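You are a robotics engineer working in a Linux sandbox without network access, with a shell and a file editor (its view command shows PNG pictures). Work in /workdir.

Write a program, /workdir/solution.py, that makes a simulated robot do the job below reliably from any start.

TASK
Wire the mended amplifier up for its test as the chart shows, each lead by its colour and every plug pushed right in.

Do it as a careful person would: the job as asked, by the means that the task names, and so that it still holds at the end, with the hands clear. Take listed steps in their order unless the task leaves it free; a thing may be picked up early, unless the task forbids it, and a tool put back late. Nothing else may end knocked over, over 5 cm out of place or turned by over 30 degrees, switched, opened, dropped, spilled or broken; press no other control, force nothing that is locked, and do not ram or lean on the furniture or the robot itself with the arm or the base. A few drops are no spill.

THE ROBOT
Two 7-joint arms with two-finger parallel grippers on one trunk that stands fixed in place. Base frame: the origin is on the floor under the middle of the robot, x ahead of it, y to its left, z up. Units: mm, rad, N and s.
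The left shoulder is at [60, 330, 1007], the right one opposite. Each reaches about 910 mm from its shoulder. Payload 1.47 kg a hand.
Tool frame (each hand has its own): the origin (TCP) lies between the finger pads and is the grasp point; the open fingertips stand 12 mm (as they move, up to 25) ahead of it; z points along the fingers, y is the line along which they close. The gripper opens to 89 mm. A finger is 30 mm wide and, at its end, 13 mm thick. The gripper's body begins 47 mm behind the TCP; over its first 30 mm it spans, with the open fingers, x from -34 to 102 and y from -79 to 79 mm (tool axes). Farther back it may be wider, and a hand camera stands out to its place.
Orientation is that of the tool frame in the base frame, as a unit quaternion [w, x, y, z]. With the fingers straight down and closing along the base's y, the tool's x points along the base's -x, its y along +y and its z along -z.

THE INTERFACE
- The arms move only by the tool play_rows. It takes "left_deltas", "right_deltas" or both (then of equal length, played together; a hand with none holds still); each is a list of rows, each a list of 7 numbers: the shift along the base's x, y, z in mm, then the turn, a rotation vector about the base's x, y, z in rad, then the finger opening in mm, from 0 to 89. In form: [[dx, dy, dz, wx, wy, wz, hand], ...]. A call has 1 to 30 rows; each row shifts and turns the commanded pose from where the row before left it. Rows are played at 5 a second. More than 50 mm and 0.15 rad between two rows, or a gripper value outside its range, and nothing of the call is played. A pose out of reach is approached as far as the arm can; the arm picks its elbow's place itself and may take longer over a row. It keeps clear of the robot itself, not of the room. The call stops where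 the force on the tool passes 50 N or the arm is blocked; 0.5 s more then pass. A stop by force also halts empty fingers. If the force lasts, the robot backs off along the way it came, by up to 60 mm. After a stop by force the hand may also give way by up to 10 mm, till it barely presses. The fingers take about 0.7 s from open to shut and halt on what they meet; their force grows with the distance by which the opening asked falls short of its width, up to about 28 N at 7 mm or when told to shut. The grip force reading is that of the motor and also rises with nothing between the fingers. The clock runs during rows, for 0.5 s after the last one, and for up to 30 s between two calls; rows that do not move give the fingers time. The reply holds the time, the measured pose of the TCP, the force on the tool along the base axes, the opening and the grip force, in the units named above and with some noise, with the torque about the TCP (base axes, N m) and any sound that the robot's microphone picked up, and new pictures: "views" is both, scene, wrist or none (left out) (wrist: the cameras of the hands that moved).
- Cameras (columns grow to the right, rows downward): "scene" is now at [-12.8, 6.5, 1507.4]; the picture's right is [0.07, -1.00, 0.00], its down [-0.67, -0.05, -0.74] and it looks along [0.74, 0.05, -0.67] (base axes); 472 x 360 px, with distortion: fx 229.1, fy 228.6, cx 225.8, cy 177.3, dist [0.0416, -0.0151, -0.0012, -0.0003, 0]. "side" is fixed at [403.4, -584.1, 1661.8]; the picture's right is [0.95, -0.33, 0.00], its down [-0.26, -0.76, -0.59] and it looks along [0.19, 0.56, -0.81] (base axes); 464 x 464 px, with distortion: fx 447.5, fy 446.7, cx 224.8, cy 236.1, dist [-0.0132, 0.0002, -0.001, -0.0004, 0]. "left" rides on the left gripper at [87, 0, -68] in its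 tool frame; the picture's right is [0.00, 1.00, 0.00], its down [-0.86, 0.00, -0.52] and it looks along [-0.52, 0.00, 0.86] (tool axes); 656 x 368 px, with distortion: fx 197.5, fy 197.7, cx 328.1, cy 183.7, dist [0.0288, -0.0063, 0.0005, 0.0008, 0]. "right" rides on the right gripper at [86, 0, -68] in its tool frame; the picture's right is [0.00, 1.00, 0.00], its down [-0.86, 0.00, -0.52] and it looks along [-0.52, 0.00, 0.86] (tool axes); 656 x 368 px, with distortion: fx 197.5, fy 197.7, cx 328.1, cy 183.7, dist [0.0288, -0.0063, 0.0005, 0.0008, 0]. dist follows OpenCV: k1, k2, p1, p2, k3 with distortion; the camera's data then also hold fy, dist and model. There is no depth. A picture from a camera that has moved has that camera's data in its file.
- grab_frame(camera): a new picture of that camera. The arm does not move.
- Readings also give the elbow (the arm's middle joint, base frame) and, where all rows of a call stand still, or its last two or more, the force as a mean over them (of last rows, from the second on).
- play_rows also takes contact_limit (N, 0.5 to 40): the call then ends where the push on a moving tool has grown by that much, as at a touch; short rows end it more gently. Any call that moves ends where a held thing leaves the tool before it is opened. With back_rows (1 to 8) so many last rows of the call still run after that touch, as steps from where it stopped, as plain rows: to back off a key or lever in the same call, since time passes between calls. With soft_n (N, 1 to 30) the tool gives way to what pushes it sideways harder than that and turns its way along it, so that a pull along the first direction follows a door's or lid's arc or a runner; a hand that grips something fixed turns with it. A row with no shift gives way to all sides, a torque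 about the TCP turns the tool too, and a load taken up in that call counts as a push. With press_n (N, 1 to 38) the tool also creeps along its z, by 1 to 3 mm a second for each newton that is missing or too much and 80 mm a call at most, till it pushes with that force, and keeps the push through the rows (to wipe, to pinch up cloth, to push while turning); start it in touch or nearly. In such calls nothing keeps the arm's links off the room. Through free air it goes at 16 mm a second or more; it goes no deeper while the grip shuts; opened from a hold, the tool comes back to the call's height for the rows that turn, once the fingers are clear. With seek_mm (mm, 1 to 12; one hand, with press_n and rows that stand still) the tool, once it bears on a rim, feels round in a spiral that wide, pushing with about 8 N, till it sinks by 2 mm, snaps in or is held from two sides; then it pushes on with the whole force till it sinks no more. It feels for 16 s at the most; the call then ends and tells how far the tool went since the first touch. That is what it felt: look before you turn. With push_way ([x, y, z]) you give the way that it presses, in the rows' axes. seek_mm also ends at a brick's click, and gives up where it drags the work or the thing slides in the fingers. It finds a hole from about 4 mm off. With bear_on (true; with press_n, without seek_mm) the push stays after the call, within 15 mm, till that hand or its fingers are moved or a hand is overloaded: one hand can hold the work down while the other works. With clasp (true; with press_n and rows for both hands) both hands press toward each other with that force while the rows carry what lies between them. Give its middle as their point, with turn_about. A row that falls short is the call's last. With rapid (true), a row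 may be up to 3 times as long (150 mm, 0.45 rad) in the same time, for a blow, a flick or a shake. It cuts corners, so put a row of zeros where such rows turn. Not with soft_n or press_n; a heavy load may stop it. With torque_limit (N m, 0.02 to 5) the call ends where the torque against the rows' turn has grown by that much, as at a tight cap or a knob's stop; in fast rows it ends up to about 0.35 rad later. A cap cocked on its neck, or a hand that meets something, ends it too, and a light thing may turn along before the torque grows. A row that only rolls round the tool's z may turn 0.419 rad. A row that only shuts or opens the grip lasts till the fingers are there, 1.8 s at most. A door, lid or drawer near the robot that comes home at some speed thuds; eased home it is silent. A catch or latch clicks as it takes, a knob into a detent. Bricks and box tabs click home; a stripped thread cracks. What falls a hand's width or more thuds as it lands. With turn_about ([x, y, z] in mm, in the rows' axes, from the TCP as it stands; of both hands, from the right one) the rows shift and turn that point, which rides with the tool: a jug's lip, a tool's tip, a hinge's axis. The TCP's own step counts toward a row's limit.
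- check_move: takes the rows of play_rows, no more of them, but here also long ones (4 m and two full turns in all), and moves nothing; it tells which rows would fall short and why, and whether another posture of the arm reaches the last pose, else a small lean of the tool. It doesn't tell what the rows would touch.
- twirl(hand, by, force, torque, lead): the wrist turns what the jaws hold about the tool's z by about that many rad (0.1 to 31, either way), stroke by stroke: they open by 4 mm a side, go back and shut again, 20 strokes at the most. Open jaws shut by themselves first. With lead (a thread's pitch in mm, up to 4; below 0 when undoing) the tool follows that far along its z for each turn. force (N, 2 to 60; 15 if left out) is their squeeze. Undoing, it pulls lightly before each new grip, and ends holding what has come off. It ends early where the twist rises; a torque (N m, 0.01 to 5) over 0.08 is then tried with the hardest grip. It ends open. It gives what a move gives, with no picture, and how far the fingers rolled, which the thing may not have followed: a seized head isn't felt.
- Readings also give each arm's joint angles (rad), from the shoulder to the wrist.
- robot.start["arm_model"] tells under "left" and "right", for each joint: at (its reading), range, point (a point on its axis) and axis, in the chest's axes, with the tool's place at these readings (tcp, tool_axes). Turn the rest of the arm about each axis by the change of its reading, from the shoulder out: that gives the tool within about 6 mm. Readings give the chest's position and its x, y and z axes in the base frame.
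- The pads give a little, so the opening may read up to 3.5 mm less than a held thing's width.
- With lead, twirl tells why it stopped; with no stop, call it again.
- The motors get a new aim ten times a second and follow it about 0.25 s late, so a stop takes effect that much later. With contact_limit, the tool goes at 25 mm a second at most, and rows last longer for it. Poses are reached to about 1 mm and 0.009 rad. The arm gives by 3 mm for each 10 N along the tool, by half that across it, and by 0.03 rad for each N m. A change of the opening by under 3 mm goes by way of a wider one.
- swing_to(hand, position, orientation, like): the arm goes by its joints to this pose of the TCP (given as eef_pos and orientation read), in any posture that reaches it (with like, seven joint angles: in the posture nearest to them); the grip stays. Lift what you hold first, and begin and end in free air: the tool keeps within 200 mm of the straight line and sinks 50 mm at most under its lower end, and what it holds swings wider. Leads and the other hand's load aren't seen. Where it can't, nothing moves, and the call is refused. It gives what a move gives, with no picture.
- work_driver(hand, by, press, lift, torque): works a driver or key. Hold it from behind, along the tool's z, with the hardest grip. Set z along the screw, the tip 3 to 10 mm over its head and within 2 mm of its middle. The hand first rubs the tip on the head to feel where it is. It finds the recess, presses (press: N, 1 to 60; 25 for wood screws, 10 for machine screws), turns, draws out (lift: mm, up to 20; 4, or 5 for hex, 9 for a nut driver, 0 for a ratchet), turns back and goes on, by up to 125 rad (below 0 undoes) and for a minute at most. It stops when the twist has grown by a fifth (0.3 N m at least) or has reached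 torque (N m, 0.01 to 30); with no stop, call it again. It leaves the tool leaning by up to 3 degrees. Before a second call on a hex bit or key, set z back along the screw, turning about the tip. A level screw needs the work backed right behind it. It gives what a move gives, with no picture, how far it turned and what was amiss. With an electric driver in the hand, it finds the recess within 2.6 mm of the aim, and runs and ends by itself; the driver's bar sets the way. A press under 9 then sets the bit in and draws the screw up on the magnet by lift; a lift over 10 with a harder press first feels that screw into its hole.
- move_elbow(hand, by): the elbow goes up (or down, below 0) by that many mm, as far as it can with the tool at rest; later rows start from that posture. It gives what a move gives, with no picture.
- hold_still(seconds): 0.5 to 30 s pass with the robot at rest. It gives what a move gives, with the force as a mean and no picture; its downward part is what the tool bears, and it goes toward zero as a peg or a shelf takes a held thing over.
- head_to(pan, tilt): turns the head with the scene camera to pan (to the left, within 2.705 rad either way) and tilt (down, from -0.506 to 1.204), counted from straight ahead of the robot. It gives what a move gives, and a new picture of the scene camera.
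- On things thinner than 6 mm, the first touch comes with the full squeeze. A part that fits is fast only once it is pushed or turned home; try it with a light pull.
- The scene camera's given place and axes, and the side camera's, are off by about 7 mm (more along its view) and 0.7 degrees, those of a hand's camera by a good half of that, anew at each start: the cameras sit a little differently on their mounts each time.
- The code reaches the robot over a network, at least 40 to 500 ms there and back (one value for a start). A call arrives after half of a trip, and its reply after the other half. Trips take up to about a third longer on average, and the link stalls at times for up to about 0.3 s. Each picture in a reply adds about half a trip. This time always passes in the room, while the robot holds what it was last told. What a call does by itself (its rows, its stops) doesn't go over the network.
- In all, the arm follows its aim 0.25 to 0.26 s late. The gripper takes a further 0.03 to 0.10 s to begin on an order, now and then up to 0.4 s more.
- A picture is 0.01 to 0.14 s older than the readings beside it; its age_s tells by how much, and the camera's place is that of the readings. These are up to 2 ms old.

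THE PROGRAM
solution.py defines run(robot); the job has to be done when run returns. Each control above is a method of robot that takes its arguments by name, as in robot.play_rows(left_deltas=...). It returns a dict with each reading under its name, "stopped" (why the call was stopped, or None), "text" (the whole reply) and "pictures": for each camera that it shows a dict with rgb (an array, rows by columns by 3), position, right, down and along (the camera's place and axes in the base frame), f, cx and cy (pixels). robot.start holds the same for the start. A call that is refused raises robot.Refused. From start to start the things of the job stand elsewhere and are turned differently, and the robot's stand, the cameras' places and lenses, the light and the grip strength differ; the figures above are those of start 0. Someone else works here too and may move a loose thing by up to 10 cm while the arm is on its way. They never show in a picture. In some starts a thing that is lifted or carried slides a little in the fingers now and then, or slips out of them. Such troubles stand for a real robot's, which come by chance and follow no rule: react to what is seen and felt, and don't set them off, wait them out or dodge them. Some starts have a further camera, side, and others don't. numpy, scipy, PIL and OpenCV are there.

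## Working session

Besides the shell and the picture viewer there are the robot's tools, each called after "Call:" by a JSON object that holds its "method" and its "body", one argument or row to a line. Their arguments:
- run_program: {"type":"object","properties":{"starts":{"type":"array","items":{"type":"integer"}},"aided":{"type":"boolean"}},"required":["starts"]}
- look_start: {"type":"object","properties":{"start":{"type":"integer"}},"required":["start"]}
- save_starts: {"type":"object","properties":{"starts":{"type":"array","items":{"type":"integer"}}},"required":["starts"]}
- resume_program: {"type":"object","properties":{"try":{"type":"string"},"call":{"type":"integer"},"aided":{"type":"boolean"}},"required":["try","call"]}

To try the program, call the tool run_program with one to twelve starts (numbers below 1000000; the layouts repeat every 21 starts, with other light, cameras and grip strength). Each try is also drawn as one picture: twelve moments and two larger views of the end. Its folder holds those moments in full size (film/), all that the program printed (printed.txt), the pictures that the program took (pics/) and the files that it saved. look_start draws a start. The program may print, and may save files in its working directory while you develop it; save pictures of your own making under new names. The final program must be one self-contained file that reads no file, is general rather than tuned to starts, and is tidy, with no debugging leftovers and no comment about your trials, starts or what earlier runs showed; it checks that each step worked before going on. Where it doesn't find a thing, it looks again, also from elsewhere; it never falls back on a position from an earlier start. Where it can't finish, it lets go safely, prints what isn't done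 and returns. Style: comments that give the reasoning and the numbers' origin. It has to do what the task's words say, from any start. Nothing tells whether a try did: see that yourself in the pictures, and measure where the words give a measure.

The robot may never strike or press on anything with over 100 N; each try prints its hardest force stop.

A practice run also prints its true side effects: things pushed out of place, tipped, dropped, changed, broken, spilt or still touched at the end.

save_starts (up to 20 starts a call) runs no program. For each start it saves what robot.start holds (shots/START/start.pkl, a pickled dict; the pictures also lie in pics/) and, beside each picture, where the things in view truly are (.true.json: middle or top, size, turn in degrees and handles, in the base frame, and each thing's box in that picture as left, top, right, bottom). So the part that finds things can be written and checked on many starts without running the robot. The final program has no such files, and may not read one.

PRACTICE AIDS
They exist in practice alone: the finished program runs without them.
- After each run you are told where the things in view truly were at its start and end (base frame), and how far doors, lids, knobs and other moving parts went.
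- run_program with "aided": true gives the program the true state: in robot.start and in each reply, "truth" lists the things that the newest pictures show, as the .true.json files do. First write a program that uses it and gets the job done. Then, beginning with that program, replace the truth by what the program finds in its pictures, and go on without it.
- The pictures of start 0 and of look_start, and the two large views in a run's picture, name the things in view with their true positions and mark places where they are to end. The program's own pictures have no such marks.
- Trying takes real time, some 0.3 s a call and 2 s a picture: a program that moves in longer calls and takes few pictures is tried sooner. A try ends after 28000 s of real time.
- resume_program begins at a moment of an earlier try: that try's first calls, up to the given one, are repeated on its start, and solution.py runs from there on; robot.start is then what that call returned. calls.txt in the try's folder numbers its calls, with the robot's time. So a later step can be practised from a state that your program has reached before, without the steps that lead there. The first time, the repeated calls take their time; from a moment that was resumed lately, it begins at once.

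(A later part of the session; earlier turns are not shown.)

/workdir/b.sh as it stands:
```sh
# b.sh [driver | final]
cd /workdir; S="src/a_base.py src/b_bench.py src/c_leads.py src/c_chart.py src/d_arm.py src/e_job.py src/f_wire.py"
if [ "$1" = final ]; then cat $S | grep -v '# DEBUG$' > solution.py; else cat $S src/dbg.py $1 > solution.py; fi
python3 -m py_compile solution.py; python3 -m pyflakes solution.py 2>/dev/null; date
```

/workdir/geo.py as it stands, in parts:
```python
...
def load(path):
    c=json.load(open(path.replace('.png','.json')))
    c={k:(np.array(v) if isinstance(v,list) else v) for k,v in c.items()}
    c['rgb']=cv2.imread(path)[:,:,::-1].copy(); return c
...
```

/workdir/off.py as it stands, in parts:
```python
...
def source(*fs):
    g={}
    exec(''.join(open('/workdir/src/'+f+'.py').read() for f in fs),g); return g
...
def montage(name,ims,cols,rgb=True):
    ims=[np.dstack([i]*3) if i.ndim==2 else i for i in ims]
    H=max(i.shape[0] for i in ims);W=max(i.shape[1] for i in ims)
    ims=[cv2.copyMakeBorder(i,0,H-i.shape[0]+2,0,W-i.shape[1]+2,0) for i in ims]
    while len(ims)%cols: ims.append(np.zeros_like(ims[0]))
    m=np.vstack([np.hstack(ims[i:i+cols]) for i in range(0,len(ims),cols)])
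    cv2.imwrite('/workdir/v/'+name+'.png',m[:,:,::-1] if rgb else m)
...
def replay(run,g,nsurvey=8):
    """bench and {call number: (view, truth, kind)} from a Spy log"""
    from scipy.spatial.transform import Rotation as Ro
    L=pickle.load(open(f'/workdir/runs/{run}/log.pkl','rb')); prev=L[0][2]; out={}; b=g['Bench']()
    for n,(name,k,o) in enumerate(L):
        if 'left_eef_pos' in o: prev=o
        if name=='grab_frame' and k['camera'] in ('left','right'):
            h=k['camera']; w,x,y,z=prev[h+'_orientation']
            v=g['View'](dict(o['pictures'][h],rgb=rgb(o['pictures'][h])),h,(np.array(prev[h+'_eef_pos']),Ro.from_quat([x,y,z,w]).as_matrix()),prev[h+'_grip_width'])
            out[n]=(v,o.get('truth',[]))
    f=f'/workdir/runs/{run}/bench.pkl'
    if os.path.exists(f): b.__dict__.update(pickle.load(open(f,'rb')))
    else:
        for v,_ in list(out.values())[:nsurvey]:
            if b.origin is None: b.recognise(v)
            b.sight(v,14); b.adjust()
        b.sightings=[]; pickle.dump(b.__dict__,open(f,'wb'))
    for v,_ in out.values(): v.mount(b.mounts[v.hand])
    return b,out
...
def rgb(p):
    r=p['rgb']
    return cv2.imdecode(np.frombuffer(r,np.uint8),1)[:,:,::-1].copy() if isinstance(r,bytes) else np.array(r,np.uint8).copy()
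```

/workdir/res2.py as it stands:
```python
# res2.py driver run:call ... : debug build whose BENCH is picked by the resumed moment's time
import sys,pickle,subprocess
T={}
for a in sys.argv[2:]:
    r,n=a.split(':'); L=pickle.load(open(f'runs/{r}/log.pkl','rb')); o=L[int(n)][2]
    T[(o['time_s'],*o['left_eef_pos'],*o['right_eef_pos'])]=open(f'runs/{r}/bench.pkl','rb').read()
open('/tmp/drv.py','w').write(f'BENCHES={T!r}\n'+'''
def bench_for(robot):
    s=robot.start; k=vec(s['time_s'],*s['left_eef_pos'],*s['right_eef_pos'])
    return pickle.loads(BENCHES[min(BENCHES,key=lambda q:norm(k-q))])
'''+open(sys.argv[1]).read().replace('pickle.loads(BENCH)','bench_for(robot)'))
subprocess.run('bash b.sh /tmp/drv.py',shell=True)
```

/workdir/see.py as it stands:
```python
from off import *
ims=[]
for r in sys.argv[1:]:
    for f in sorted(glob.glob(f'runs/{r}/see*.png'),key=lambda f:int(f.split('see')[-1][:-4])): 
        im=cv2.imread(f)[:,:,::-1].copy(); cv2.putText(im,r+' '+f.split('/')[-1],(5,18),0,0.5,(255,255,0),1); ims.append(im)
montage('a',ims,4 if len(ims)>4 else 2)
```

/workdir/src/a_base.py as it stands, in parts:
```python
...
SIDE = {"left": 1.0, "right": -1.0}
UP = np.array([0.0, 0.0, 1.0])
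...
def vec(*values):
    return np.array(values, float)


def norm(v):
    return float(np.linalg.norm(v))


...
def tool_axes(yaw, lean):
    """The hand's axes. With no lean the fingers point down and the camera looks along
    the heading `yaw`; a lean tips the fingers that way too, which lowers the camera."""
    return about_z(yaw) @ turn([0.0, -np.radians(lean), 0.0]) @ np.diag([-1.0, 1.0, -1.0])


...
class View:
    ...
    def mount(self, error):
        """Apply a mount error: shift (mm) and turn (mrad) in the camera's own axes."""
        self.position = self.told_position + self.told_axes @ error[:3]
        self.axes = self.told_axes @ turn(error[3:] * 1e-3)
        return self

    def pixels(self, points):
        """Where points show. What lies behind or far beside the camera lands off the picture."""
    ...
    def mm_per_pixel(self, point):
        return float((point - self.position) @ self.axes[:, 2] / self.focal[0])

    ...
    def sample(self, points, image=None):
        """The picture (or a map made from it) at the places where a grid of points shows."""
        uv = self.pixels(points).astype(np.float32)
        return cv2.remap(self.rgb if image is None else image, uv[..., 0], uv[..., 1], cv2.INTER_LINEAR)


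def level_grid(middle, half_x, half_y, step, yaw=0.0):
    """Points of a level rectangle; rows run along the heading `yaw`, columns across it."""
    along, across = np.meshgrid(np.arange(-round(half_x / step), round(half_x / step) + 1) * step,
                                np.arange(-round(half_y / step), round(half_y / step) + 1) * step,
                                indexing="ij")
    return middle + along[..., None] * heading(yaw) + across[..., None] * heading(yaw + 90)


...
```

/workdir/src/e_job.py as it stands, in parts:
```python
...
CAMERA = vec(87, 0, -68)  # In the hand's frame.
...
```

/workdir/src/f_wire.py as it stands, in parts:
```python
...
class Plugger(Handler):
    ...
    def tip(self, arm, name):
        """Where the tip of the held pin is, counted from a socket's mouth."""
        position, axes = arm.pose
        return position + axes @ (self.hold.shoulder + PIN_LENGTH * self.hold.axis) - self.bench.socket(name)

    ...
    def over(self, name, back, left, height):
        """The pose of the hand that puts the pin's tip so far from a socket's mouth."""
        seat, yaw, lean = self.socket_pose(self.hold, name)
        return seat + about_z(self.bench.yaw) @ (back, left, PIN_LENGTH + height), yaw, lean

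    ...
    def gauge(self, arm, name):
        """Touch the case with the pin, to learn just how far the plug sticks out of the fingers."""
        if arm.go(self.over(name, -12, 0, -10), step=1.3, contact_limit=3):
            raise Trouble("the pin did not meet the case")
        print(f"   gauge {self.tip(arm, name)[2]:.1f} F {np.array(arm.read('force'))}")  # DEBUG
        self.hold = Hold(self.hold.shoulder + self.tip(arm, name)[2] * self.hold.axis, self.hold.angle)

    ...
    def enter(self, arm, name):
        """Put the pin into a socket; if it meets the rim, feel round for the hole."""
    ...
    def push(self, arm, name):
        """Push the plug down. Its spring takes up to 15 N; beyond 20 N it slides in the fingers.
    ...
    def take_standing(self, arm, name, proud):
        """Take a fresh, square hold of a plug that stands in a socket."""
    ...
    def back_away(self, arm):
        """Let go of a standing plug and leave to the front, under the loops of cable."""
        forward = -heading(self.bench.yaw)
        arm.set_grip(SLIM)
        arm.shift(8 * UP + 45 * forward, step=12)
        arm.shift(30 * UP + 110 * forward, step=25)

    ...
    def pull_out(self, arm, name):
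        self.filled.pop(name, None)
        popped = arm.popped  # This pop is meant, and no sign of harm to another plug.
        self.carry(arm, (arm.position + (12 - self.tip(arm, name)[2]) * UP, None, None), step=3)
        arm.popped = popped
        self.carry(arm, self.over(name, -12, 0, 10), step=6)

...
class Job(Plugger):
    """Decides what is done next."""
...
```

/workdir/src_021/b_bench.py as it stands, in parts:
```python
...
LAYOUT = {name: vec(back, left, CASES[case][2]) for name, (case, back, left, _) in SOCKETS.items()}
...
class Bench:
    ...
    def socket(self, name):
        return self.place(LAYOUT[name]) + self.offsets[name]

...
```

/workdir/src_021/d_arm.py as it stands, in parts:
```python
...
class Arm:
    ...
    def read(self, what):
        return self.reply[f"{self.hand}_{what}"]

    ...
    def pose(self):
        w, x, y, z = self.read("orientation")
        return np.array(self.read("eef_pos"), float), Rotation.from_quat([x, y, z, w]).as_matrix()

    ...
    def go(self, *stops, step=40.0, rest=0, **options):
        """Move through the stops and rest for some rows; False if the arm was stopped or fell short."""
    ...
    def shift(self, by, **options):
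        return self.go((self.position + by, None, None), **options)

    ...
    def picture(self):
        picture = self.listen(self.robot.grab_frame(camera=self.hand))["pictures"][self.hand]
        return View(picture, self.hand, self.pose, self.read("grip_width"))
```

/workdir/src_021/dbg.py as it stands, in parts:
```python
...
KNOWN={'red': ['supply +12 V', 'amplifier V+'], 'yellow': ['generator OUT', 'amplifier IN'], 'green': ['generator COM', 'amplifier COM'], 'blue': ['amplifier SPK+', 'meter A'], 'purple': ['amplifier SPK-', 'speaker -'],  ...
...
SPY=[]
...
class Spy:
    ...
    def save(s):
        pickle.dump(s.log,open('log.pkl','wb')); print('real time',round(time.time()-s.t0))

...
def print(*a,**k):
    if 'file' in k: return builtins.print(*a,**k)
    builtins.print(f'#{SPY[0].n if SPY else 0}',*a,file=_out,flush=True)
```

View /workdir/v/a.png

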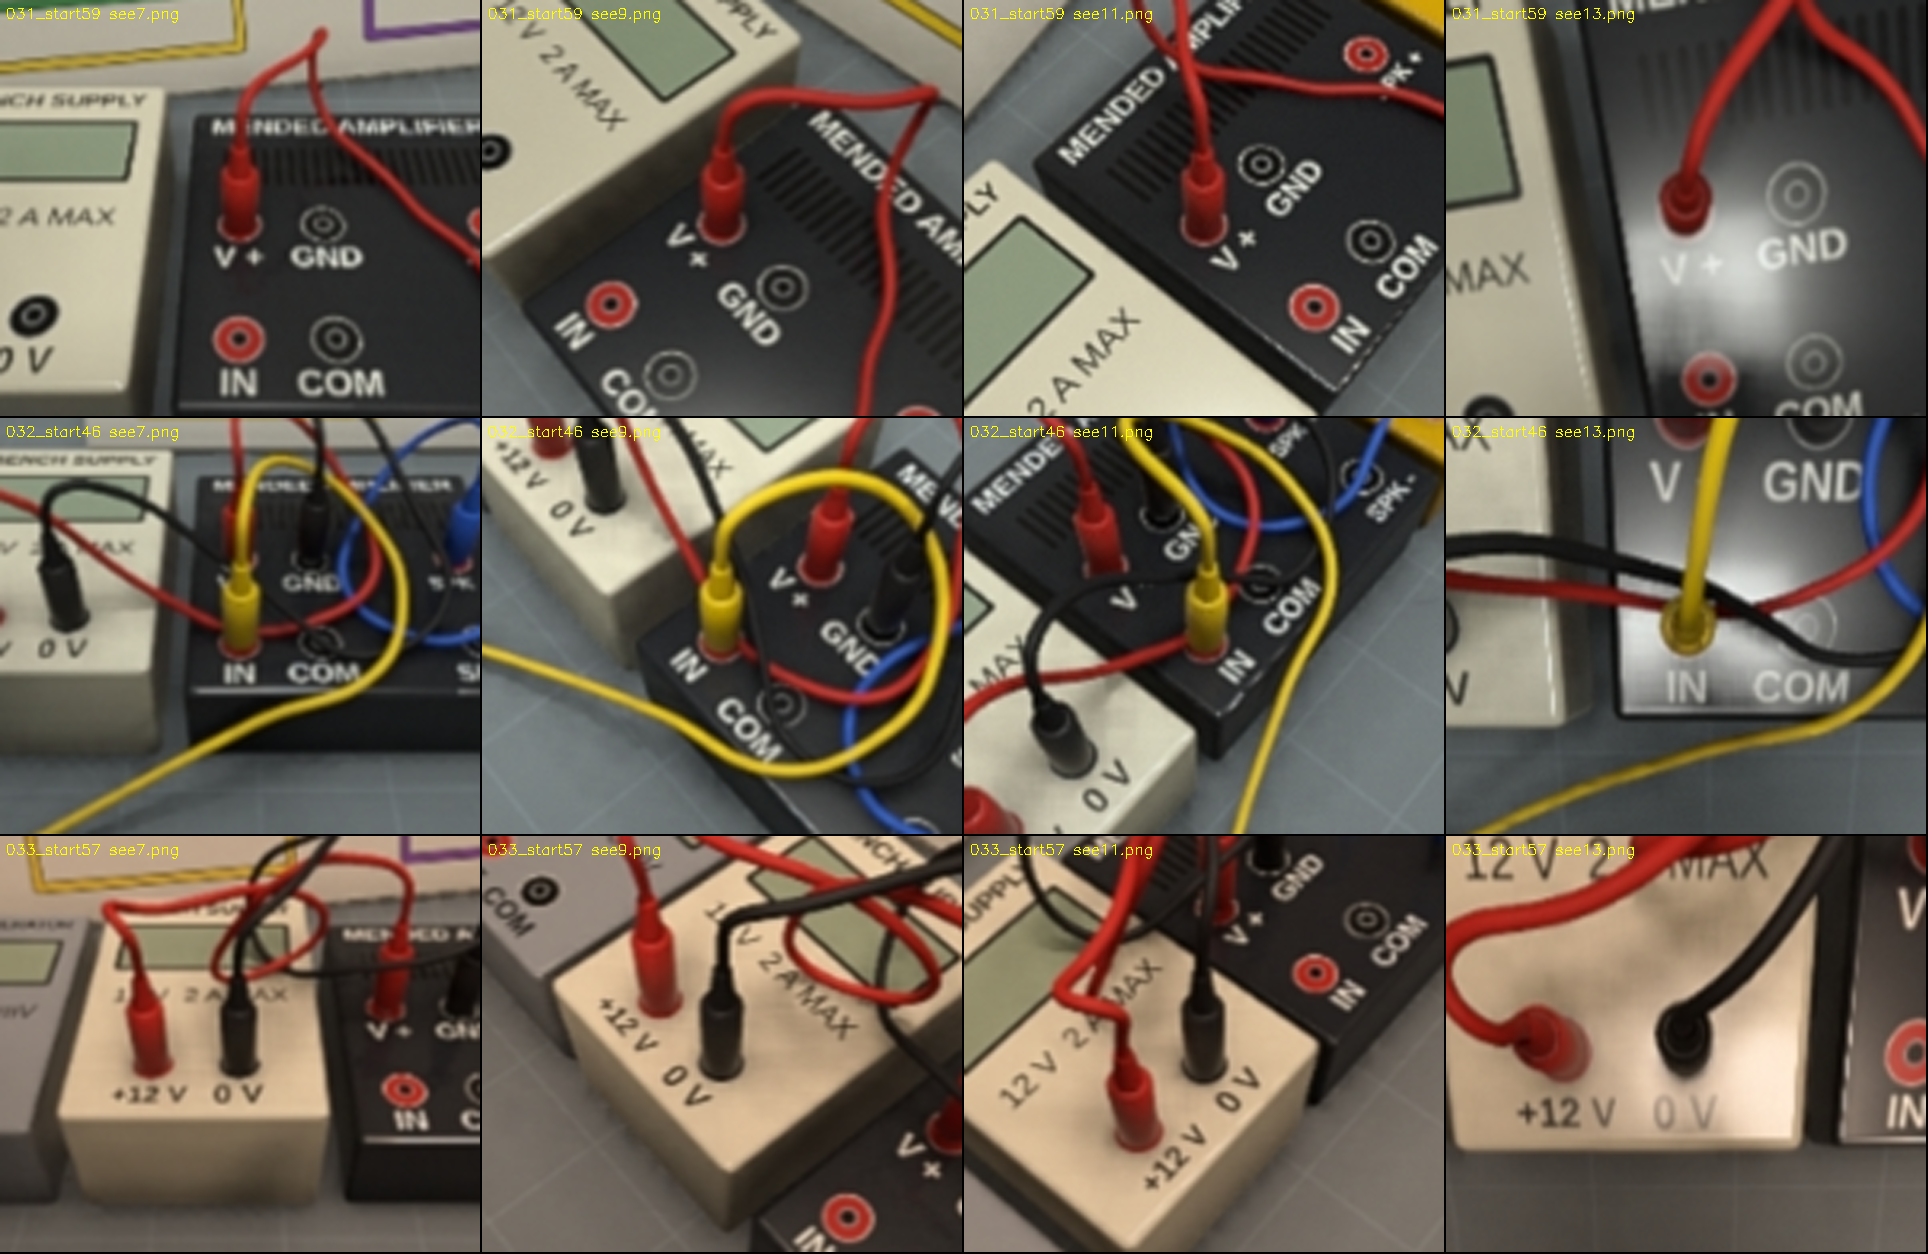

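```bash
cd /workdir && cat > crop.py <<'EOF'
from off import *
# crop.py run:call:socket ... : first picture after the call that shows the socket
g=source('a_base','b_bench'); from scipy.spatial.transform import Rotation
ims=[]
for a in sys.argv[1:]:
    run,n,name=a.split(':'); n=int(n); L=pickle.load(open(f'runs/{run}/log.pkl','rb')); b=g['Bench'](); b.__dict__.update(pickle.load(open(f'runs/{run}/bench.pkl','rb')))
    S=b.socket(name); got=0
    while got<2 and n<len(L)-1:
        n+=1
        for h,p in L[n][2].get('pictures',{}).items():
            v=g['View'](dict(p,rgb=rgb(p)),h,None,0).mount(b.mounts[h]); u,w=v.pixels(S+[10,0,10])
            if 40<u<616 and 15<w<330:
                k=v.mm_per_pixel(S); s=int(170/k)
                im=cv2.resize(cv2.getRectSubPix(v.rgb,(s,int(s*.85)),(float(u),float(w))),(470,400),interpolation=cv2.INTER_CUBIC)
                cv2.putText(im,f'{run} #{n} {name}',(5,18),0,0.5,(255,255,0),1); ims.append(im); got+=2
montage('a',ims,4)
EOF
python3 crop.py "029_start57:271:supply 0 V" "029_start57:353:supply 0 V" "029_start60:499:meter COM" "029_start60:586:meter COM" "029_start92:522:speaker +" "029_start46:259:amplifier IN" "029_start46:1049:generator COM" "029_start59:95:amplifier V+"
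```

```text
(no output)
```

View /workdir/v/a.png

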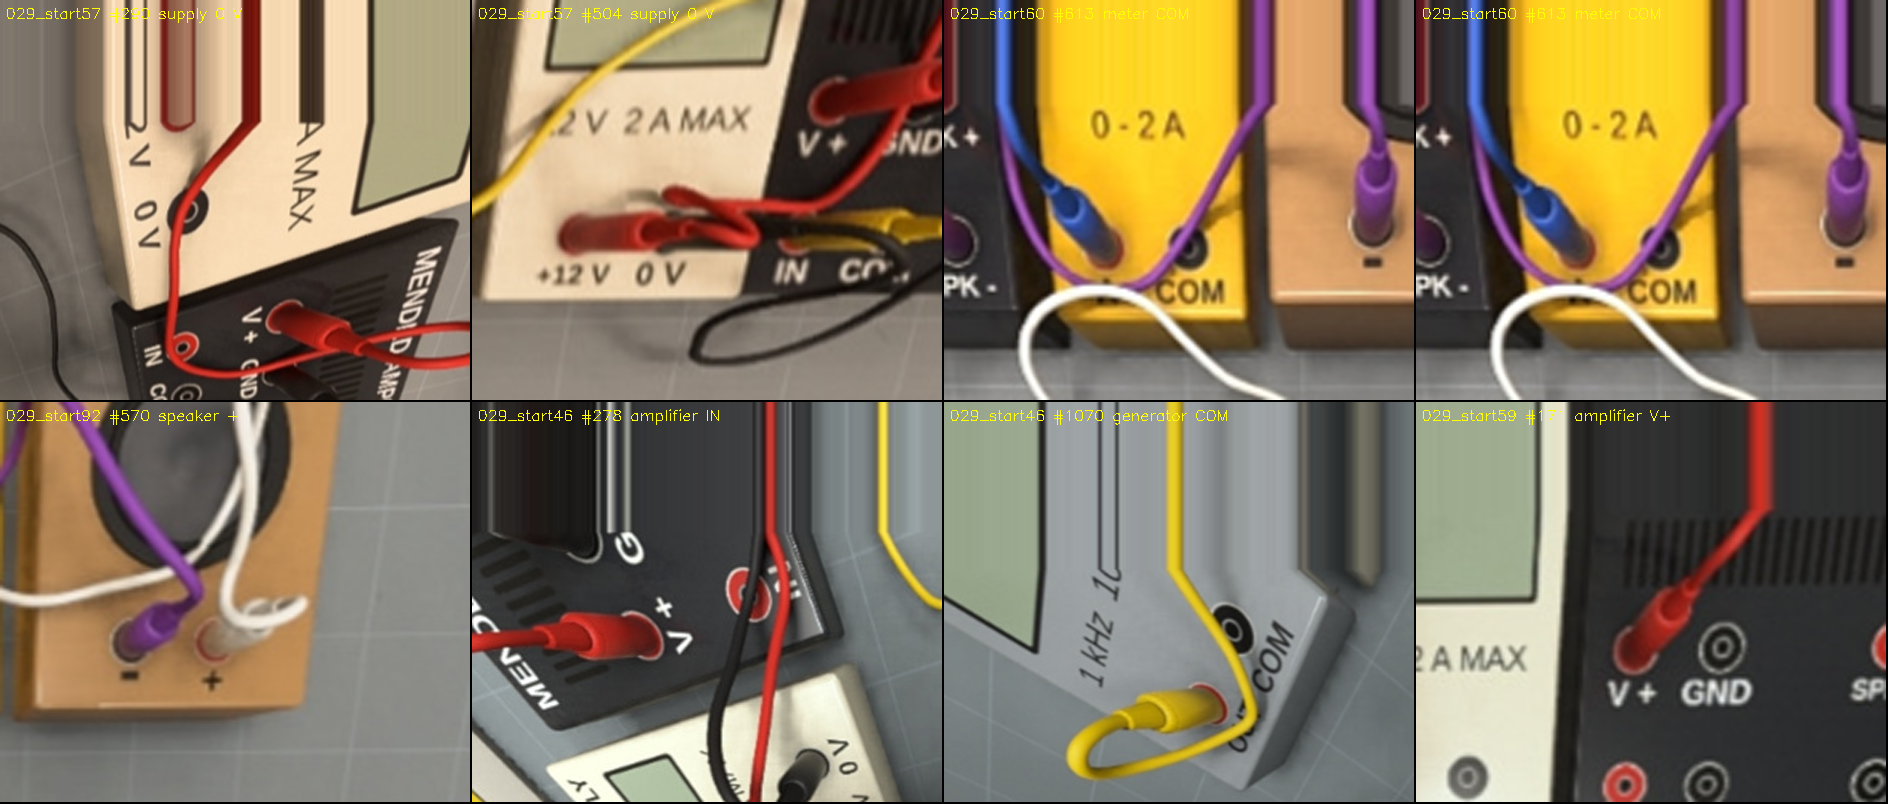

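```bash
cd /workdir && cat > src/t_lib.py <<'EOF'

def setup(robot):
    job=Job(robot); bench=job.bench
    job.bench.__dict__.update(pickle.loads(BENCH)); job.chart=KNOWN; job.busy=set()
    arm=min(job.arms.values(),key=lambda a:a.position[2]); helper=[a for a in job.arms.values() if a is not arm][0]
    arm.grip=0.0
    name=min(LAYOUT,key=lambda n:norm((bench.socket(n)-arm.position)[:2]-(20,0))); print(name); S=bench.socket(name)
    s=SIDE[helper.hand]; yaw=bench.yaw+90*s+180*0; lean=-45
    P=S+vec(25,160*s,225)-tool_axes(yaw,lean)@CAMERA
    helper.go((vec(*helper.position[:2],max(P[2],1050)),None,None),(vec(*P[:2],max(P[2],1050)),yaw,lean),(P,None,None),rest=2)
    def see(text=''):
        v=helper.picture().mount(bench.mounts[helper.hand])
        im=v.sample(level_grid(S+vec(0,0,2),75,75,0.36,bench.yaw))[::-1,::-1].copy(); cv2.circle(im,(208,208),16,(0,255,0),1)
        cv2.putText(im,text,(5,400),0,0.6,(0,255,255),2); cv2.imwrite(f'see{SPY[0].n}.png',im[:,:,::-1])
    return job,arm,name,see
EOF
cat src/t_lib.py > src/t_sw.py; cat >> src/t_sw.py <<'EOF'
def run(robot):
    robot=Spy(robot)
    try:
        job,arm,name,see=setup(robot); O=lambda *a: job.over(name,*a)
        see('stall'); job.take_standing(arm,name,2.5); job.pull_out(arm,name)
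        def away(t): arm.go(O(*job.tip(arm,name)[:2],10),O(-40,0,12),step=6,rest=2); see(t)
        job.gauge(arm,name); away('out')
        for reach in (40,80):
            arm.go(O(14,0,12),O(14,0,1.5),step=6)
            print(arm.go(O(-27,0,1.5),O(-reach,0,-8),step=5,contact_limit=4),arm.read('force'),job.tip(arm,name)); see(f'drag {reach}')
            arm.go(O(-27,0,1.5),O(0,0,1.5),step=5,rest=2); see('back')
        arm.snapped=False; job.enter(arm,name); job.push(arm,name); see('in')
    except Exception:
        import traceback; print('CRASH', traceback.format_exc())
    robot.save()
EOF
python3 res2.py src/t_sw.py 029_start46:218 029_start57:227 029_start60:466 029_start46:1006
```

```text
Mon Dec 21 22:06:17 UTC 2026
```

Call:
{"method": "resume_program", "body": {
  "try": "029_start46",
  "call": 218
}}

```text
start 46: the program ran to its end; ended at 571 s after 27 calls; force stops 0; side effects: rig yellow lead a is still touched; rig red lead is still touched; rig black lead is still touched; picture: runs/034_start46/film.png
truly, at the start (base frame, mm): red test lead middle [530.0, 76.0, 745.0]; red plug middle [583.0, 173.0, 748.0], turned 165.0 degrees; red plug middle [533.0, 187.0, 748.0], turned 165.0 degrees; black test lead middle [747.0, -345.0, 745.0]; black plug middle [658.0, -280.0, 748.0], turned -113.0 degrees; black plug middle [638.0, -328.0, 748.0], turned -113.0 degrees; yellow test lead middle [550.0, 3.0, 745.0]; yellow plug middle [581.0, 109.0, 748.0], turned 177.0 degrees; yellow plug middle [529.0, 112.0, 748.0], turned 177.0 degrees; green test lead middle [805.0, 443.0, 745.0]; green plug middle [695.0, 456.0, 748.0], turned -83.0 degrees; green plug middle [701.0, 405.0, 748.0], turned -83.0 degrees; blue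 test lead middle [559.0, 396.0, 745.0]; blue plug middle [529.0, 290.0, 748.0], turned -3.0 degrees; blue plug middle [581.0, 288.0, 748.0], turned -3.0 degrees; white test lead middle [777.0, 640.0, 745.0]
truly, at the end (base frame, mm): red test lead middle [670.0, 165.0, 813.0]; red plug middle [715.0, 155.0, 790.0], turned -90.0 degrees; red plug middle [670.0, 245.0, 804.0], turned -94.0 degrees; black test lead middle [690.0, 133.0, 818.0]; black plug middle [715.0, 125.0, 794.0], turned -90.0 degrees; black plug middle [670.0, 214.0, 804.0], turned -86.0 degrees; yellow test lead middle [658.0, 125.0, 796.0]; yellow plug middle [670.0, 155.0, 791.0], turned -89.0 degrees; yellow plug middle [598.0, 233.0, 748.0], turned -167.0 degrees; green test lead middle [805.0, 443.0, 745.0]; green plug middle [695.0, 456.0, 748.0], turned -83.0 degrees; green plug middle [701.0, 405.0, 748.0], turned -83.0 degrees; blue test lead middle [698.0, 64.0, 810.0]; blue plug middle [670.0, 15.0, 787.0], turned 81.0 degrees; blue plug middle [715.0, 65.0, 790.0], turned -90.0 degrees; white test lead middle [777.0, 640.0, 745.0]
```

```bash
cd /workdir && cat runs/034_start46/notes.txt | cut -c1-200; python3 see.py 034_start46
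```

```text
#0 amplifier IN
#8    gauge -0.4 F [ 0.1 -0.1  0.4]
#12 True [-0.1, 0.4, 0.3] [-41.9   0.5  -8.6]
#17 True [2.8, 1.9, 1.1] [-79.5   0.8  -8. ]
#22    entry: off [-1.2  0.5  2.2] left 8.3 F [-0.2  1.4 -2. ]
#26    push: snap True proud 0.6 F -7.2 w 11.7 [-5.7  0.4  9.4] 5.0 [-3.5  1.  11. ] 0.1* [-2.8  1.1 14.1] 0.2*
#27 real time 111
```

View /workdir/v/a.png

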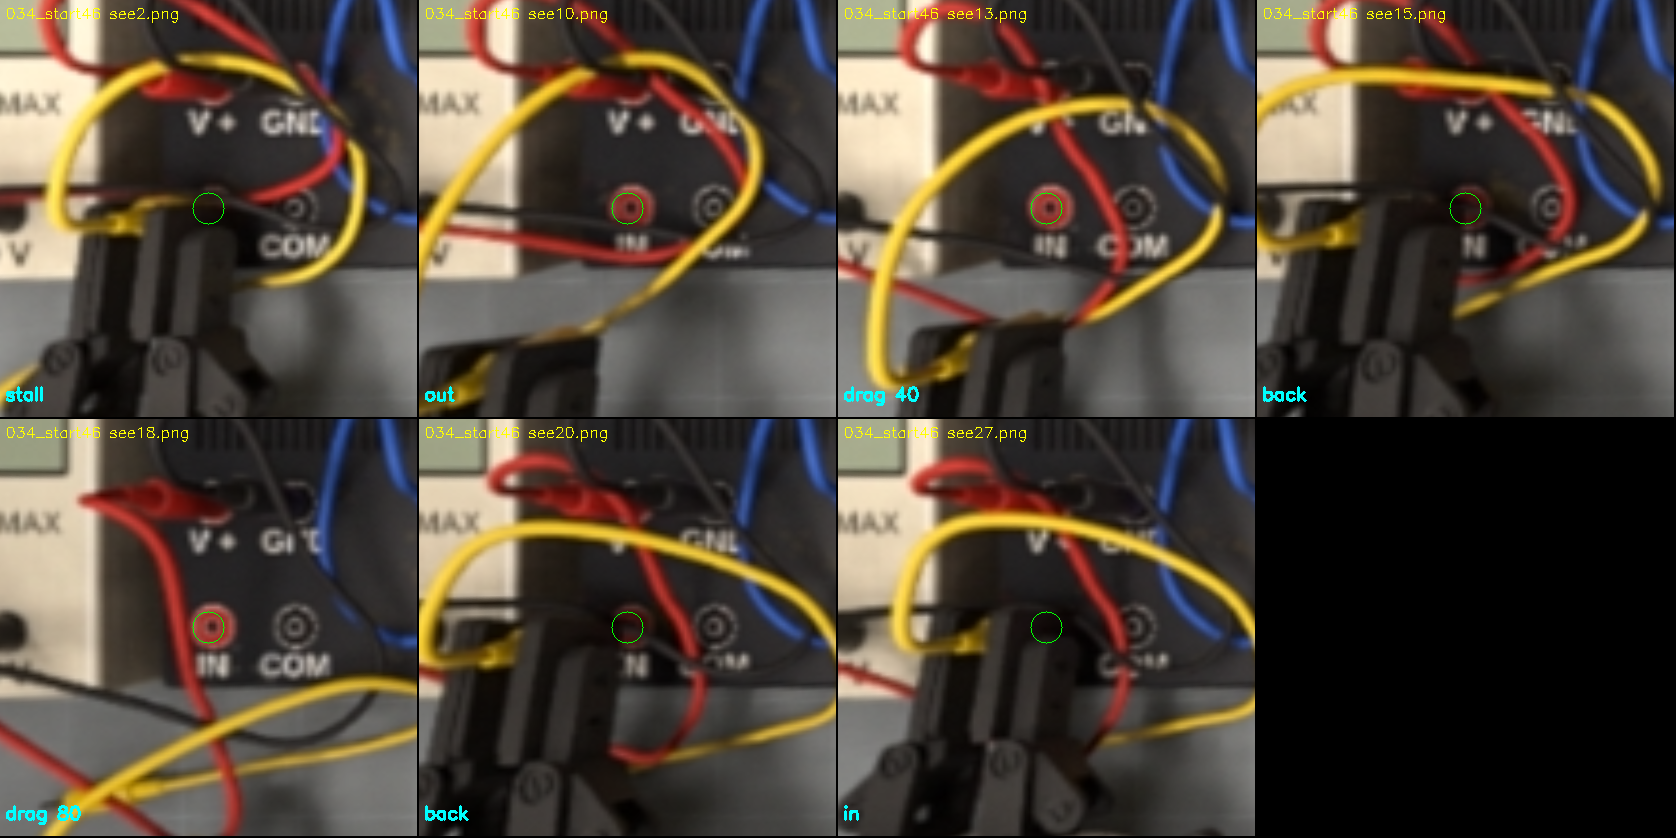

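```bash
cd /workdir && python3 - <<'EOF'
from off import *
import re
out=[]
for d in sorted(glob.glob('runs/02[29]_*')):
    L=pickle.load(open(d+'/log.pkl','rb'))
    for line in open(d+'/notes.txt'):
        m=re.match(r'#(\d+)\s+push: snap True proud (\S+) F (\S+) w \S+ (.*)',line)
        if not m or float(m[2])>0.65: continue
        n=int(m[1]); k=L[n][1]; h='left' if 'left_deltas' in k else 'right'
        dz=np.array(k[h+'_deltas'])[:,:3].sum(0); F=[np.array(L[i][2][h+'_force']) for i in (n-1,n,n+1)]; P=[np.array(L[i][2][h+'_eef_pos']) for i in (n-1,n,n+1,n+2)]
        out.append((d[5:],n,dz[2],F[0][2],F[1][2],P[1][2]-P[0][2],P[2][2]-P[1][2],F[1][0],F[1][1],(P[2]-P[1])[0],(P[2]-P[1])[1]))
A=np.array([o[2:] for o in out]); print(len(A)); print('dz, Fload, Fafter, rise, sink on opening, Fx,Fy,dx,dy')
print(np.percentile(A,[0,2,10,50,90,98,100],axis=0))
print('mm/N',np.percentile(A[:,0]/(A[:,1]-A[:,2]),[2,10,50,90,98]), 'sink/N',np.polyfit(A[:,2],A[:,4],1))
for o in out:
    if o[4]<-3 or o[5]>0.35: print(o[0],o[1],np.array(o[2:]))
EOF
```

```text
357
dz, Fload, Fafter, rise, sink on opening, Fx,Fy,dx,dy
[[ 6.79 13.6  -5.9   0.1  -2.   -4.3  -4.5  -2.3  -2.4 ]
 [ 8.27 13.7  -4.3   0.1  -1.58 -2.89 -2.8  -1.59 -1.2 ]
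 [ 9.16 14.2  -1.9   0.2  -1.1  -1.2  -1.64 -1.1  -0.8 ]
 [10.65 15.7   1.5   0.3  -0.2   0.8   0.   -0.2   0.  ]
 [13.55 18.    3.2   0.5   0.3   3.3   1.8   0.1   0.8 ]
 [15.67 20.19  4.28  0.6   1.1   5.29  3.    0.68  1.29]
 [17.5  21.    9.    1.    1.6   7.5   7.2   1.5   2.2 ]]
mm/N [0.58 0.64 0.74 0.89 1.03] sink/N [-0.18 -0.1 ]
022_start40 45 [11.23 15.4   1.4   0.4  -0.5   2.3   0.8  -1.5  -0.4 ]
022_start40 103 [13.04 16.1   0.6   0.5   0.    1.8   0.5  -1.    0.1 ]
022_start40 163 [11.75 13.7   0.    0.4   0.1   3.    0.   -1.1   2.2 ]
022_start40 192 [ 9.64 16.1   2.9   0.4  -1.6   1.6   1.7  -1.5  -0.3 ]
022_start40 224 [11.05 15.4  -1.3   0.4  -0.1   7.5  -4.    0.   -0.1 ]
022_start40 297 [11.6 18.   3.7  0.4 -0.3  0.4 -0.6 -0.1 -0.8]
022_start40 370 [11.11 16.    1.1   0.4   0.2   2.8   1.1  -0.9  -1.1 ]
022_start40 454 [10.42 15.8   2.6   0.5  -1.   -0.3   1.1   0.1  -1.  ]
022_start42 76 [ 9.84 15.   -0.3   0.4   0.2  -0.6   2.9  -1.   -0.9 ]
022_start42 167 [12.94 15.6   1.1   0.5   0.1   1.1  -0.5  -1.    0.2 ]
022_start42 197 [13.82 15.4  -2.8   0.5   1.6  -0.8   0.6   0.4  -0.2 ]
022_start42 257 [10.37 15.3   1.6   0.4  -0.1   4.5   0.3   0.    0.  ]
022_start42 314 [13.25 13.9  -3.3   0.2   0.1   0.4   2.6   0.    0.  ]
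022_start42 344 [ 9.02 14.4  -0.4   0.4   0.    2.8   1.   -0.8  -0.9 ]
022_start42 403 [14.77 15.7  -2.4   0.4   0.8   2.3   0.7  -1.   -1.1 ]
022_start42 431 [ 8.42 16.    0.4   0.4  -0.4   0.6   0.9  -0.2   0.  ]
022_start43 91 [15.07 16.2  -4.3   0.3   0.    3.6   1.    0.    0.1 ]
022_start43 283 [10.33 15.1   3.7   0.4  -1.7   0.4   0.5   0.    0.1 ]
022_start43 312 [10.61 17.8   2.    0.4  -0.4  -1.3  -0.9   0.4   1.4 ]
022_start43 369 [10.58 18.    4.8   0.4  -0.1  -1.5   3.7   0.    0.  ]
022_start43 428 [11.76 14.    2.8   0.4  -0.3   1.1  -2.8   0.4   0.6 ]
022_start44 46 [10.62 16.7   0.9   0.4  -0.5  -1.4  -1.7   0.3   1.3 ]
022_start44 225 [ 9.71 14.4   1.1   0.4   0.1   0.8  -0.7   0.1   0.  ]
022_start44 255 [11.16 16.5   1.2   0.4   0.7   2.3  -0.2  -1.7   0.5 ]
022_start44 283 [13.77 17.5  -0.1   0.6   0.    1.5  -2.3  -0.6   0.9 ]
022_start44 371 [13.36 20.4  -2.2   0.7   0.9   1.4  -1.2   0.    0.  ]
022_start44 431 [12.47 16.5   3.4   0.4  -1.4  -1.1   0.5   0.    1.  ]
022_start44 458 [ 9.35 15.5   1.9   0.4   0.    1.4   0.4   0.1   0.  ]
022_start45 118 [12.17 18.    1.4   0.5  -0.1   1.9  -0.2  -1.   -0.4 ]
022_start45 149 [11.37 16.    2.5   0.4  -1.   -0.1   0.5  -0.4  -0.2 ]
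022_start45 176 [11.13 14.4   1.3   0.4   0.    0.1   0.1   0.    0.  ]
022_start45 209 [14.14 15.    2.8   0.5  -1.1   0.3   0.1  -1.   -0.2 ]
022_start45 304 [10.71 18.1   2.    0.5  -0.8  -0.3   0.5  -0.7   0.3 ]
022_start45 331 [10.2 15.2  0.9  0.4  0.   0.7 -0.1  0.   0.1]
022_start45 417 [10.47 16.    3.2   0.4  -1.1  -1.8   0.2   0.9  -0.2 ]
022_start47 240 [15.27 17.9  -2.3   0.6   1.1   1.8   0.4  -1.1  -0.9 ]
022_start47 267 [ 9.59 16.2   2.6   0.4  -0.7   3.    2.4  -1.2  -0.9 ]
022_start47 296 [10.04 16.5   2.5   0.4  -1.    0.2  -1.    0.    0.3 ]
022_start47 369 [ 9.96 14.8   1.5   0.4  -0.4   3.9  -0.8  -2.1   0.1 ]
022_start48 48 [12.95 17.2  -1.1   0.4   0.    2.9  -2.3   0.    0.  ]
022_start48 108 [12.02 14.3   3.1   0.5   0.   -4.    0.7   0.    0.  ]
022_start48 168 [10.37 13.8   2.7   0.5  -1.2   0.7   3.   -0.3  -0.4 ]
022_start48 196 [13.44 20.6   0.4   0.5   0.1   1.1   0.6   0.    0.  ]
022_start48 228 [12.57 14.4   3.6   0.4  -1.7  -1.1  -0.6  -0.5  -0.4 ]
022_start48 256 [10.89 15.2   2.4   0.4  -0.1   3.5  -1.1   0.    0.1 ]
022_start48 303 [10.29 17.3  -0.1   0.4   0.6   0.4  -2.2  -0.2   0.6 ]
022_start48 358 [10.13 15.6   3.1   0.4  -1.    0.5  -0.9   0.    0.2 ]
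022_start48 387 [11.39 15.2   1.1   0.4   0.   -0.7   0.6   0.    0.  ]
022_start48 418 [11.63 16.3   0.9   0.5   0.4   2.2  -2.1  -1.    0.4 ]
022_start48 447 [ 9.81 15.9  -2.3   0.7   0.5   0.8  -1.9  -0.3   0.5 ]
022_start49 45 [10.76 14.4   1.3   0.4   0.1   1.4  -1.7  -0.3   1.2 ]
022_start49 108 [10.8 13.9  3.2  0.5 -0.8  0.6  0.2 -0.7 -0.5]
022_start49 138 [13.56 21.    0.1   0.5  -0.5   1.8   0.6  -0.6   0.2 ]
022_start49 230 [10.96 16.7   2.2   0.4   0.   -1.2  -1.3   0.    0.  ]
022_start49 331 [12.23 17.7   0.    0.5  -0.2  -0.8   2.4  -0.2  -0.4 ]
022_start49 359 [ 9.81 16.4   2.2   0.4  -0.8   2.8  -1.   -0.9  -0.1 ]
022_start49 390 [10.46 17.1   2.4   0.5  -0.9  -0.3  -0.3  -0.2  -0.4 ]
022_start49 450 [13.8 15.7  0.2  0.5 -1.1  1.4 -0.2 -0.2  0. ]
022_start50 378 [17.2 17.  -5.9  0.5  0.1 -0.9  0.9  0.1 -0.1]
022_start50 688 [15.32 14.   -4.2   0.3   0.2   2.7   1.5   0.1   0.1 ]
022_start50 800 [13.6 16.   0.2  0.4 -0.1 -2.2 -2.4  0.5  1. ]
022_start50 1156 [ 9.91 16.5   4.5   0.4   0.   -1.1   1.    0.    0.  ]
022_start50 1263 [11.42 15.9  -1.2   0.5   0.5   0.7   1.6  -0.4  -0.9 ]
022_start50 1337 [10.7 15.3  4.1  0.5 -2.  -2.   1.8 -0.9 -1. ]
022_start50 1411 [11.16 17.7   3.1   0.4  -0.8  -1.    0.4   0.   -0.1 ]
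022_start50 2130 [ 9.81 15.4   1.9   0.4  -1.8   0.2  -1.4  -0.1   1.  ]
022_start51 46 [10.21 14.1   0.    0.4  -0.7   0.8  -1.   -0.6   0.4 ]
022_start51 163 [11.31 15.8  -0.1   0.4  -0.1   3.7   1.6  -0.1   0.  ]
022_start51 193 [ 8.9 13.9  0.5  0.4 -0.3  0.3  0.7 -0.6 -0.6]
022_start51 250 [10.18 15.4   3.    0.4  -0.9   3.6  -1.4  -1.    0.9 ]
022_start51 410 [11.98 15.2   1.2   0.4   0.   -1.2   0.6   0.7  -0.3 ]
022_start53 47 [11.36 14.4   1.6   0.4  -1.1   1.8   0.   -1.   -0.1 ]
022_start53 108 [12.23 15.2   0.6   0.4  -0.4   0.9  -0.5  -0.4   0.2 ]
022_start53 138 [13.51 16.9  -2.1   0.5   1.    0.2  -1.5  -0.2   1.2 ]
022_start53 169 [11.96 15.6   3.6   0.5  -0.1  -2.8  -0.2  -0.1  -0.3 ]
022_start53 270 [12.1 20.4 -0.1  0.4  0.1  3.8  0.4 -1.  -0.1]
022_start53 316 [ 9.93 16.1   1.    0.4  -0.5   1.    2.6  -0.5  -0.6 ]
022_start53 373 [13.55 14.1  -4.9   0.6   0.1   5.2   0.8   0.1  -0.1 ]
022_start53 431 [10.96 14.2   3.1   0.4  -1.   -1.6  -0.5   0.    0.7 ]
022_start53 460 [10.76 17.2   2.6   0.5  -1.    0.1  -1.4  -0.2   0.9 ]
022_start55 45 [11.76 14.7  -2.    0.4   0.9   1.5  -0.7  -0.3   0.3 ]
022_start55 189 [ 9.69 15.2   2.7   0.4  -0.8   0.    0.5  -0.6   0.1 ]
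022_start55 221 [10.3 15.9  2.7  0.4 -1.   0.2  0.3  0.   0.1]
022_start55 249 [ 9.66 13.9   3.    0.4  -0.9   1.2  -0.4  -1.2   0.  ]
022_start55 278 [ 9.38 15.    2.4   0.4  -0.8  -0.4  -1.   -0.5   0.1 ]
022_start55 352 [11.75 18.1   3.    0.4  -1.1  -0.5  -1.    0.1   0.7 ]
022_start55 455 [ 9.99 15.6   0.8   0.5   0.    2.    1.9  -0.3  -0.5 ]
029_start46 47 [11.  14.3  1.5  0.4  0.2  1.7  0.6 -1.  -0.2]
029_start46 74 [10.65 16.7   0.7   0.4  -0.8   0.6  -2.8  -0.2   0.9 ]
029_start46 979 [ 9.83 14.3   2.5   0.4  -1.    1.1  -1.3   0.    0.5 ]
029_start46 1212 [15.06 17.2  -4.4   0.6   0.1   3.7  -0.7  -0.1  -0.3 ]
029_start52 48 [10.95 15.6   3.1   0.4  -0.8   0.3   1.5  -0.1  -0.2 ]
029_start52 107 [12.23 15.4  -0.4   0.4   0.1   2.3  -0.5  -1.   -0.1 ]
029_start52 208 [10.93 18.9   3.1   0.4  -1.3   1.   -1.   -0.6   0.5 ]
029_start52 269 [14.44 20.1   0.6   0.6   0.    1.1   2.2  -0.2  -1.1 ]
029_start52 299 [ 9.68 16.4   2.8   0.5   0.   -1.1  -0.4   0.    0.  ]
029_start52 358 [11.66 16.7  -1.9   0.4   0.    4.    0.9   0.   -0.1 ]
029_start52 420 [15.88 15.   -1.    0.5   0.7   2.8  -2.   -1.    0.2 ]
029_start54 46 [10.21 15.7   2.1   0.4   0.   -0.3  -0.9   0.    0.1 ]
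029_start54 106 [11.1 17.3  3.   0.4 -1.1  0.   0.   0.   0. ]
029_start54 151 [17.5 18.8 -4.3  0.4  0.1  3.7 -1.4  0.   0. ]
029_start54 183 [13.89 16.8   2.    0.4  -0.4   0.7  -0.4  -0.2   0.1 ]
029_start54 330 [13.61 18.9   0.5   0.6  -0.3   0.3   0.2  -0.2   0.1 ]
029_start54 357 [ 9.83 15.8   2.5   0.5  -0.9  -2.2   0.3   0.    0.1 ]
029_start56 46 [12.48 18.2   1.9   0.6   0.2   0.6  -0.2   0.1   0.  ]
029_start56 106 [11.99 14.8   0.6   0.4   0.    2.7  -2.5  -0.1  -0.1 ]
029_start56 165 [13.36 18.1   1.8   0.5  -0.8   0.2   0.7  -0.1   0.3 ]
029_start56 447 [16.02 18.5   2.    0.7  -1.   -1.8   0.9  -1.1  -1.  ]
029_start56 474 [ 9.79 16.8   4.6   0.4  -0.1  -1.1   0.9   0.    0.  ]
029_start57 47 [12.78 14.2  -3.6   0.5   0.1   5.1  -0.7   0.   -0.1 ]
029_start57 106 [10.75 15.4   0.4   0.4  -0.3  -0.4   2.5  -0.6  -0.4 ]
029_start57 468 [10.07 17.1   2.3   0.4  -0.8  -0.4   0.2  -0.4   0.4 ]
029_start57 497 [17.18 20.8  -1.3   0.5   0.1   0.5  -0.6   0.    0.  ]
029_start57 527 [12.5 16.4  0.9  0.7  0.3 -0.9 -1.8  0.3  1. ]
029_start57 645 [12.23 15.   -0.3   0.5   0.2   1.2  -0.8  -0.1  -0.3 ]
029_start57 673 [10.2 16.3  2.6  0.6 -0.8  0.4 -0.1 -0.4  0.1]
029_start58 74 [ 9.17 16.7   1.7   0.4  -1.9   0.7  -1.7  -0.7   1.2 ]
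029_start58 191 [13.37 20.4   0.2   0.6   0.8   1.8  -2.4  -0.5   0.7 ]
029_start58 237 [17.2 17.9 -3.6  0.2  0.1  2.6  3.8  0.   0. ]
029_start58 265 [13.33 17.1  -2.1   0.5   0.8   2.4  -3.1  -0.3   1.8 ]
029_start58 353 [11.  17.3  1.4  0.4  0.3  0.8  1.5  0.  -1.2]
029_start58 381 [12.66 19.3   2.4   0.6  -1.    1.4  -2.8  -0.4   0.5 ]
029_start58 412 [14.08 15.1  -3.7   0.4   0.    6.   -4.2   0.    0.  ]
029_start58 439 [ 9.55 15.3   3.    0.4  -0.8   2.3   0.6  -1.5  -0.6 ]
029_start59 195 [12.19 14.1   0.5   0.4   0.2   2.4   1.1  -0.9  -1.1 ]
029_start59 255 [10.52 14.4  -0.1   0.4  -0.3   2.2   0.5  -1.1   0.1 ]
029_start59 316 [ 9.61 14.    2.8   0.4   0.1  -2.4   0.8   0.1   0.1 ]
029_start60 46 [12.5 18.   2.1  0.5 -0.8 -0.5  2.7 -0.3 -1.2]
029_start60 121 [12.77 16.3  -0.3   0.4  -0.3   2.8  -0.6  -1.   -0.1 ]
029_start60 199 [17.48 16.6  -0.4   1.    0.   -4.3  -0.9  -0.6  -0.4 ]
029_start60 257 [13.71 18.5   0.3   0.5   0.    2.8  -0.7  -1.1   1.  ]
029_start60 284 [10.48 16.6   1.8   0.4  -0.8   0.4   0.9  -1.2  -0.1 ]
029_start60 315 [12.45 17.3  -1.7   0.4   0.    4.2   3.9   0.    0.  ]
029_start60 358 [12.75 15.9  -2.8   0.6   0.8   0.9   1.    0.1   0.  ]
029_start60 389 [13.05 14.   -3.8   0.4   0.2   4.6   0.1  -0.3  -0.2 ]
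029_start60 417 [10.52 17.4   2.1   0.4  -0.6   0.2   0.8  -0.5   0.2 ]
029_start60 837 [15.41 16.1  -5.4   0.6   0.1   4.1   2.6   0.    0.  ]
029_start61 88 [14.82 14.8  -5.5   0.4   0.2  -0.9  -0.5   0.2   0.  ]
029_start61 224 [12.31 15.8   2.6   0.4  -1.   -2.6  -1.5   1.3   0.  ]
029_start61 312 [10.61 16.5   1.9   0.4  -1.1   2.9  -1.   -1.    1.  ]
029_start61 492 [12.16 15.6   3.7   0.4  -0.1  -1.3   1.7   0.    0.1 ]
029_start61 521 [13.38 14.5  -1.6   0.6   0.7   0.5  -3.6  -0.4   0.9 ]
029_start63 75 [11.68 15.    0.    0.4  -0.1   0.1  -0.8  -0.8  -0.2 ]
029_start63 198 [11.92 16.9  -0.2   0.4   0.1   2.9  -0.2  -1.2   0.5 ]
029_start63 331 [10.02 16.5   1.2   0.5   0.    0.3   2.8   0.3  -0.8 ]
029_start63 359 [ 9.69 15.8   0.7   0.5  -0.4  -0.1   0.9  -0.2   0.7 ]
029_start63 448 [12.64 14.9  -4.6   0.3   0.    2.9  -0.4   0.   -0.2 ]
029_start63 476 [13.55 18.2  -5.3   0.3   0.    1.7   1.8   0.    0.  ]
029_start63 507 [11.46 15.2   0.7   0.5   0.    1.7   0.4   0.    0.  ]
029_start63 535 [ 9.23 13.6  -3.2   0.3   1.    1.5   0.3  -1.1  -0.2 ]
029_start71 68 [11.94 15.5  -1.1   0.4  -0.2   3.4  -2.4  -0.9   0.9 ]
029_start71 95 [ 9.21 13.7   1.4   0.4   0.    1.3  -0.8   0.    0.  ]
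029_start71 271 [12.12 17.3   0.4   0.4   0.    3.5  -0.2   0.    0.  ]
029_start71 433 [12.63 13.7   1.1   0.4  -0.1   1.1  -0.6  -0.8   0.  ]
029_start92 68 [12.31 15.4  -2.2   0.5   0.    4.6  -0.9   0.    0.  ]
029_start92 201 [14.62 15.   -2.5   0.6   1.2   2.2   2.7   0.   -0.9 ]
029_start92 288 [10.86 14.9   2.    0.4  -0.3   2.7  -0.1  -1.6   0.3 ]
029_start92 335 [12.  19.2  3.6  0.4  0.   2.4 -0.6 -1.2  0.5]
029_start92 363 [11.05 13.7  -3.4   0.5   0.1   3.3   0.7   0.1   0.  ]
029_start92 421 [11.56 18.    1.4   0.4  -0.1  -0.5  -0.2   0.    0.3 ]
029_start92 452 [12.5 15.1  1.   0.4  0.   0.8 -0.5  0.   0. ]
029_start92 559 [ 9.52 14.8   3.6   0.4  -0.3   0.1  -0.5   0.    0.  ]
```

```bash
cd /workdir && cat src/t_lib.py > src/t_pop.py; cat >> src/t_pop.py <<'EOF'
def run(robot):
    robot=Spy(robot)
    try:
        job=Job(robot); job.bench.__dict__.update(pickle.loads(BENCH)); job.chart=KNOWN; job.busy=set()
        arm=job.arms['left']; arm.grip=0.0; name='amplifier V+'
        job.take_standing(arm,name,0.0); job.push(arm,name); z0=arm.pose[0][2]
        for way,count in ((1,15),(-1,22)):
            for i in range(count):
                arm.snapped=arm.popped=False
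                arm.shift(way*UP*1.0,rest=1); print(way,round(arm.pose[0][2]-z0,1),arm.read('force'),'snap'*arm.snapped,'pop'*arm.popped)
                if arm.pose[0][2]-z0>5 and way>0: break
        job.back_away(arm)
    except Exception:
        import traceback; print('CRASH', traceback.format_exc())
    robot.save()
EOF
python3 res2.py src/t_pop.py 029_start59:48
```

```text
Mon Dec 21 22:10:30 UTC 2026
```

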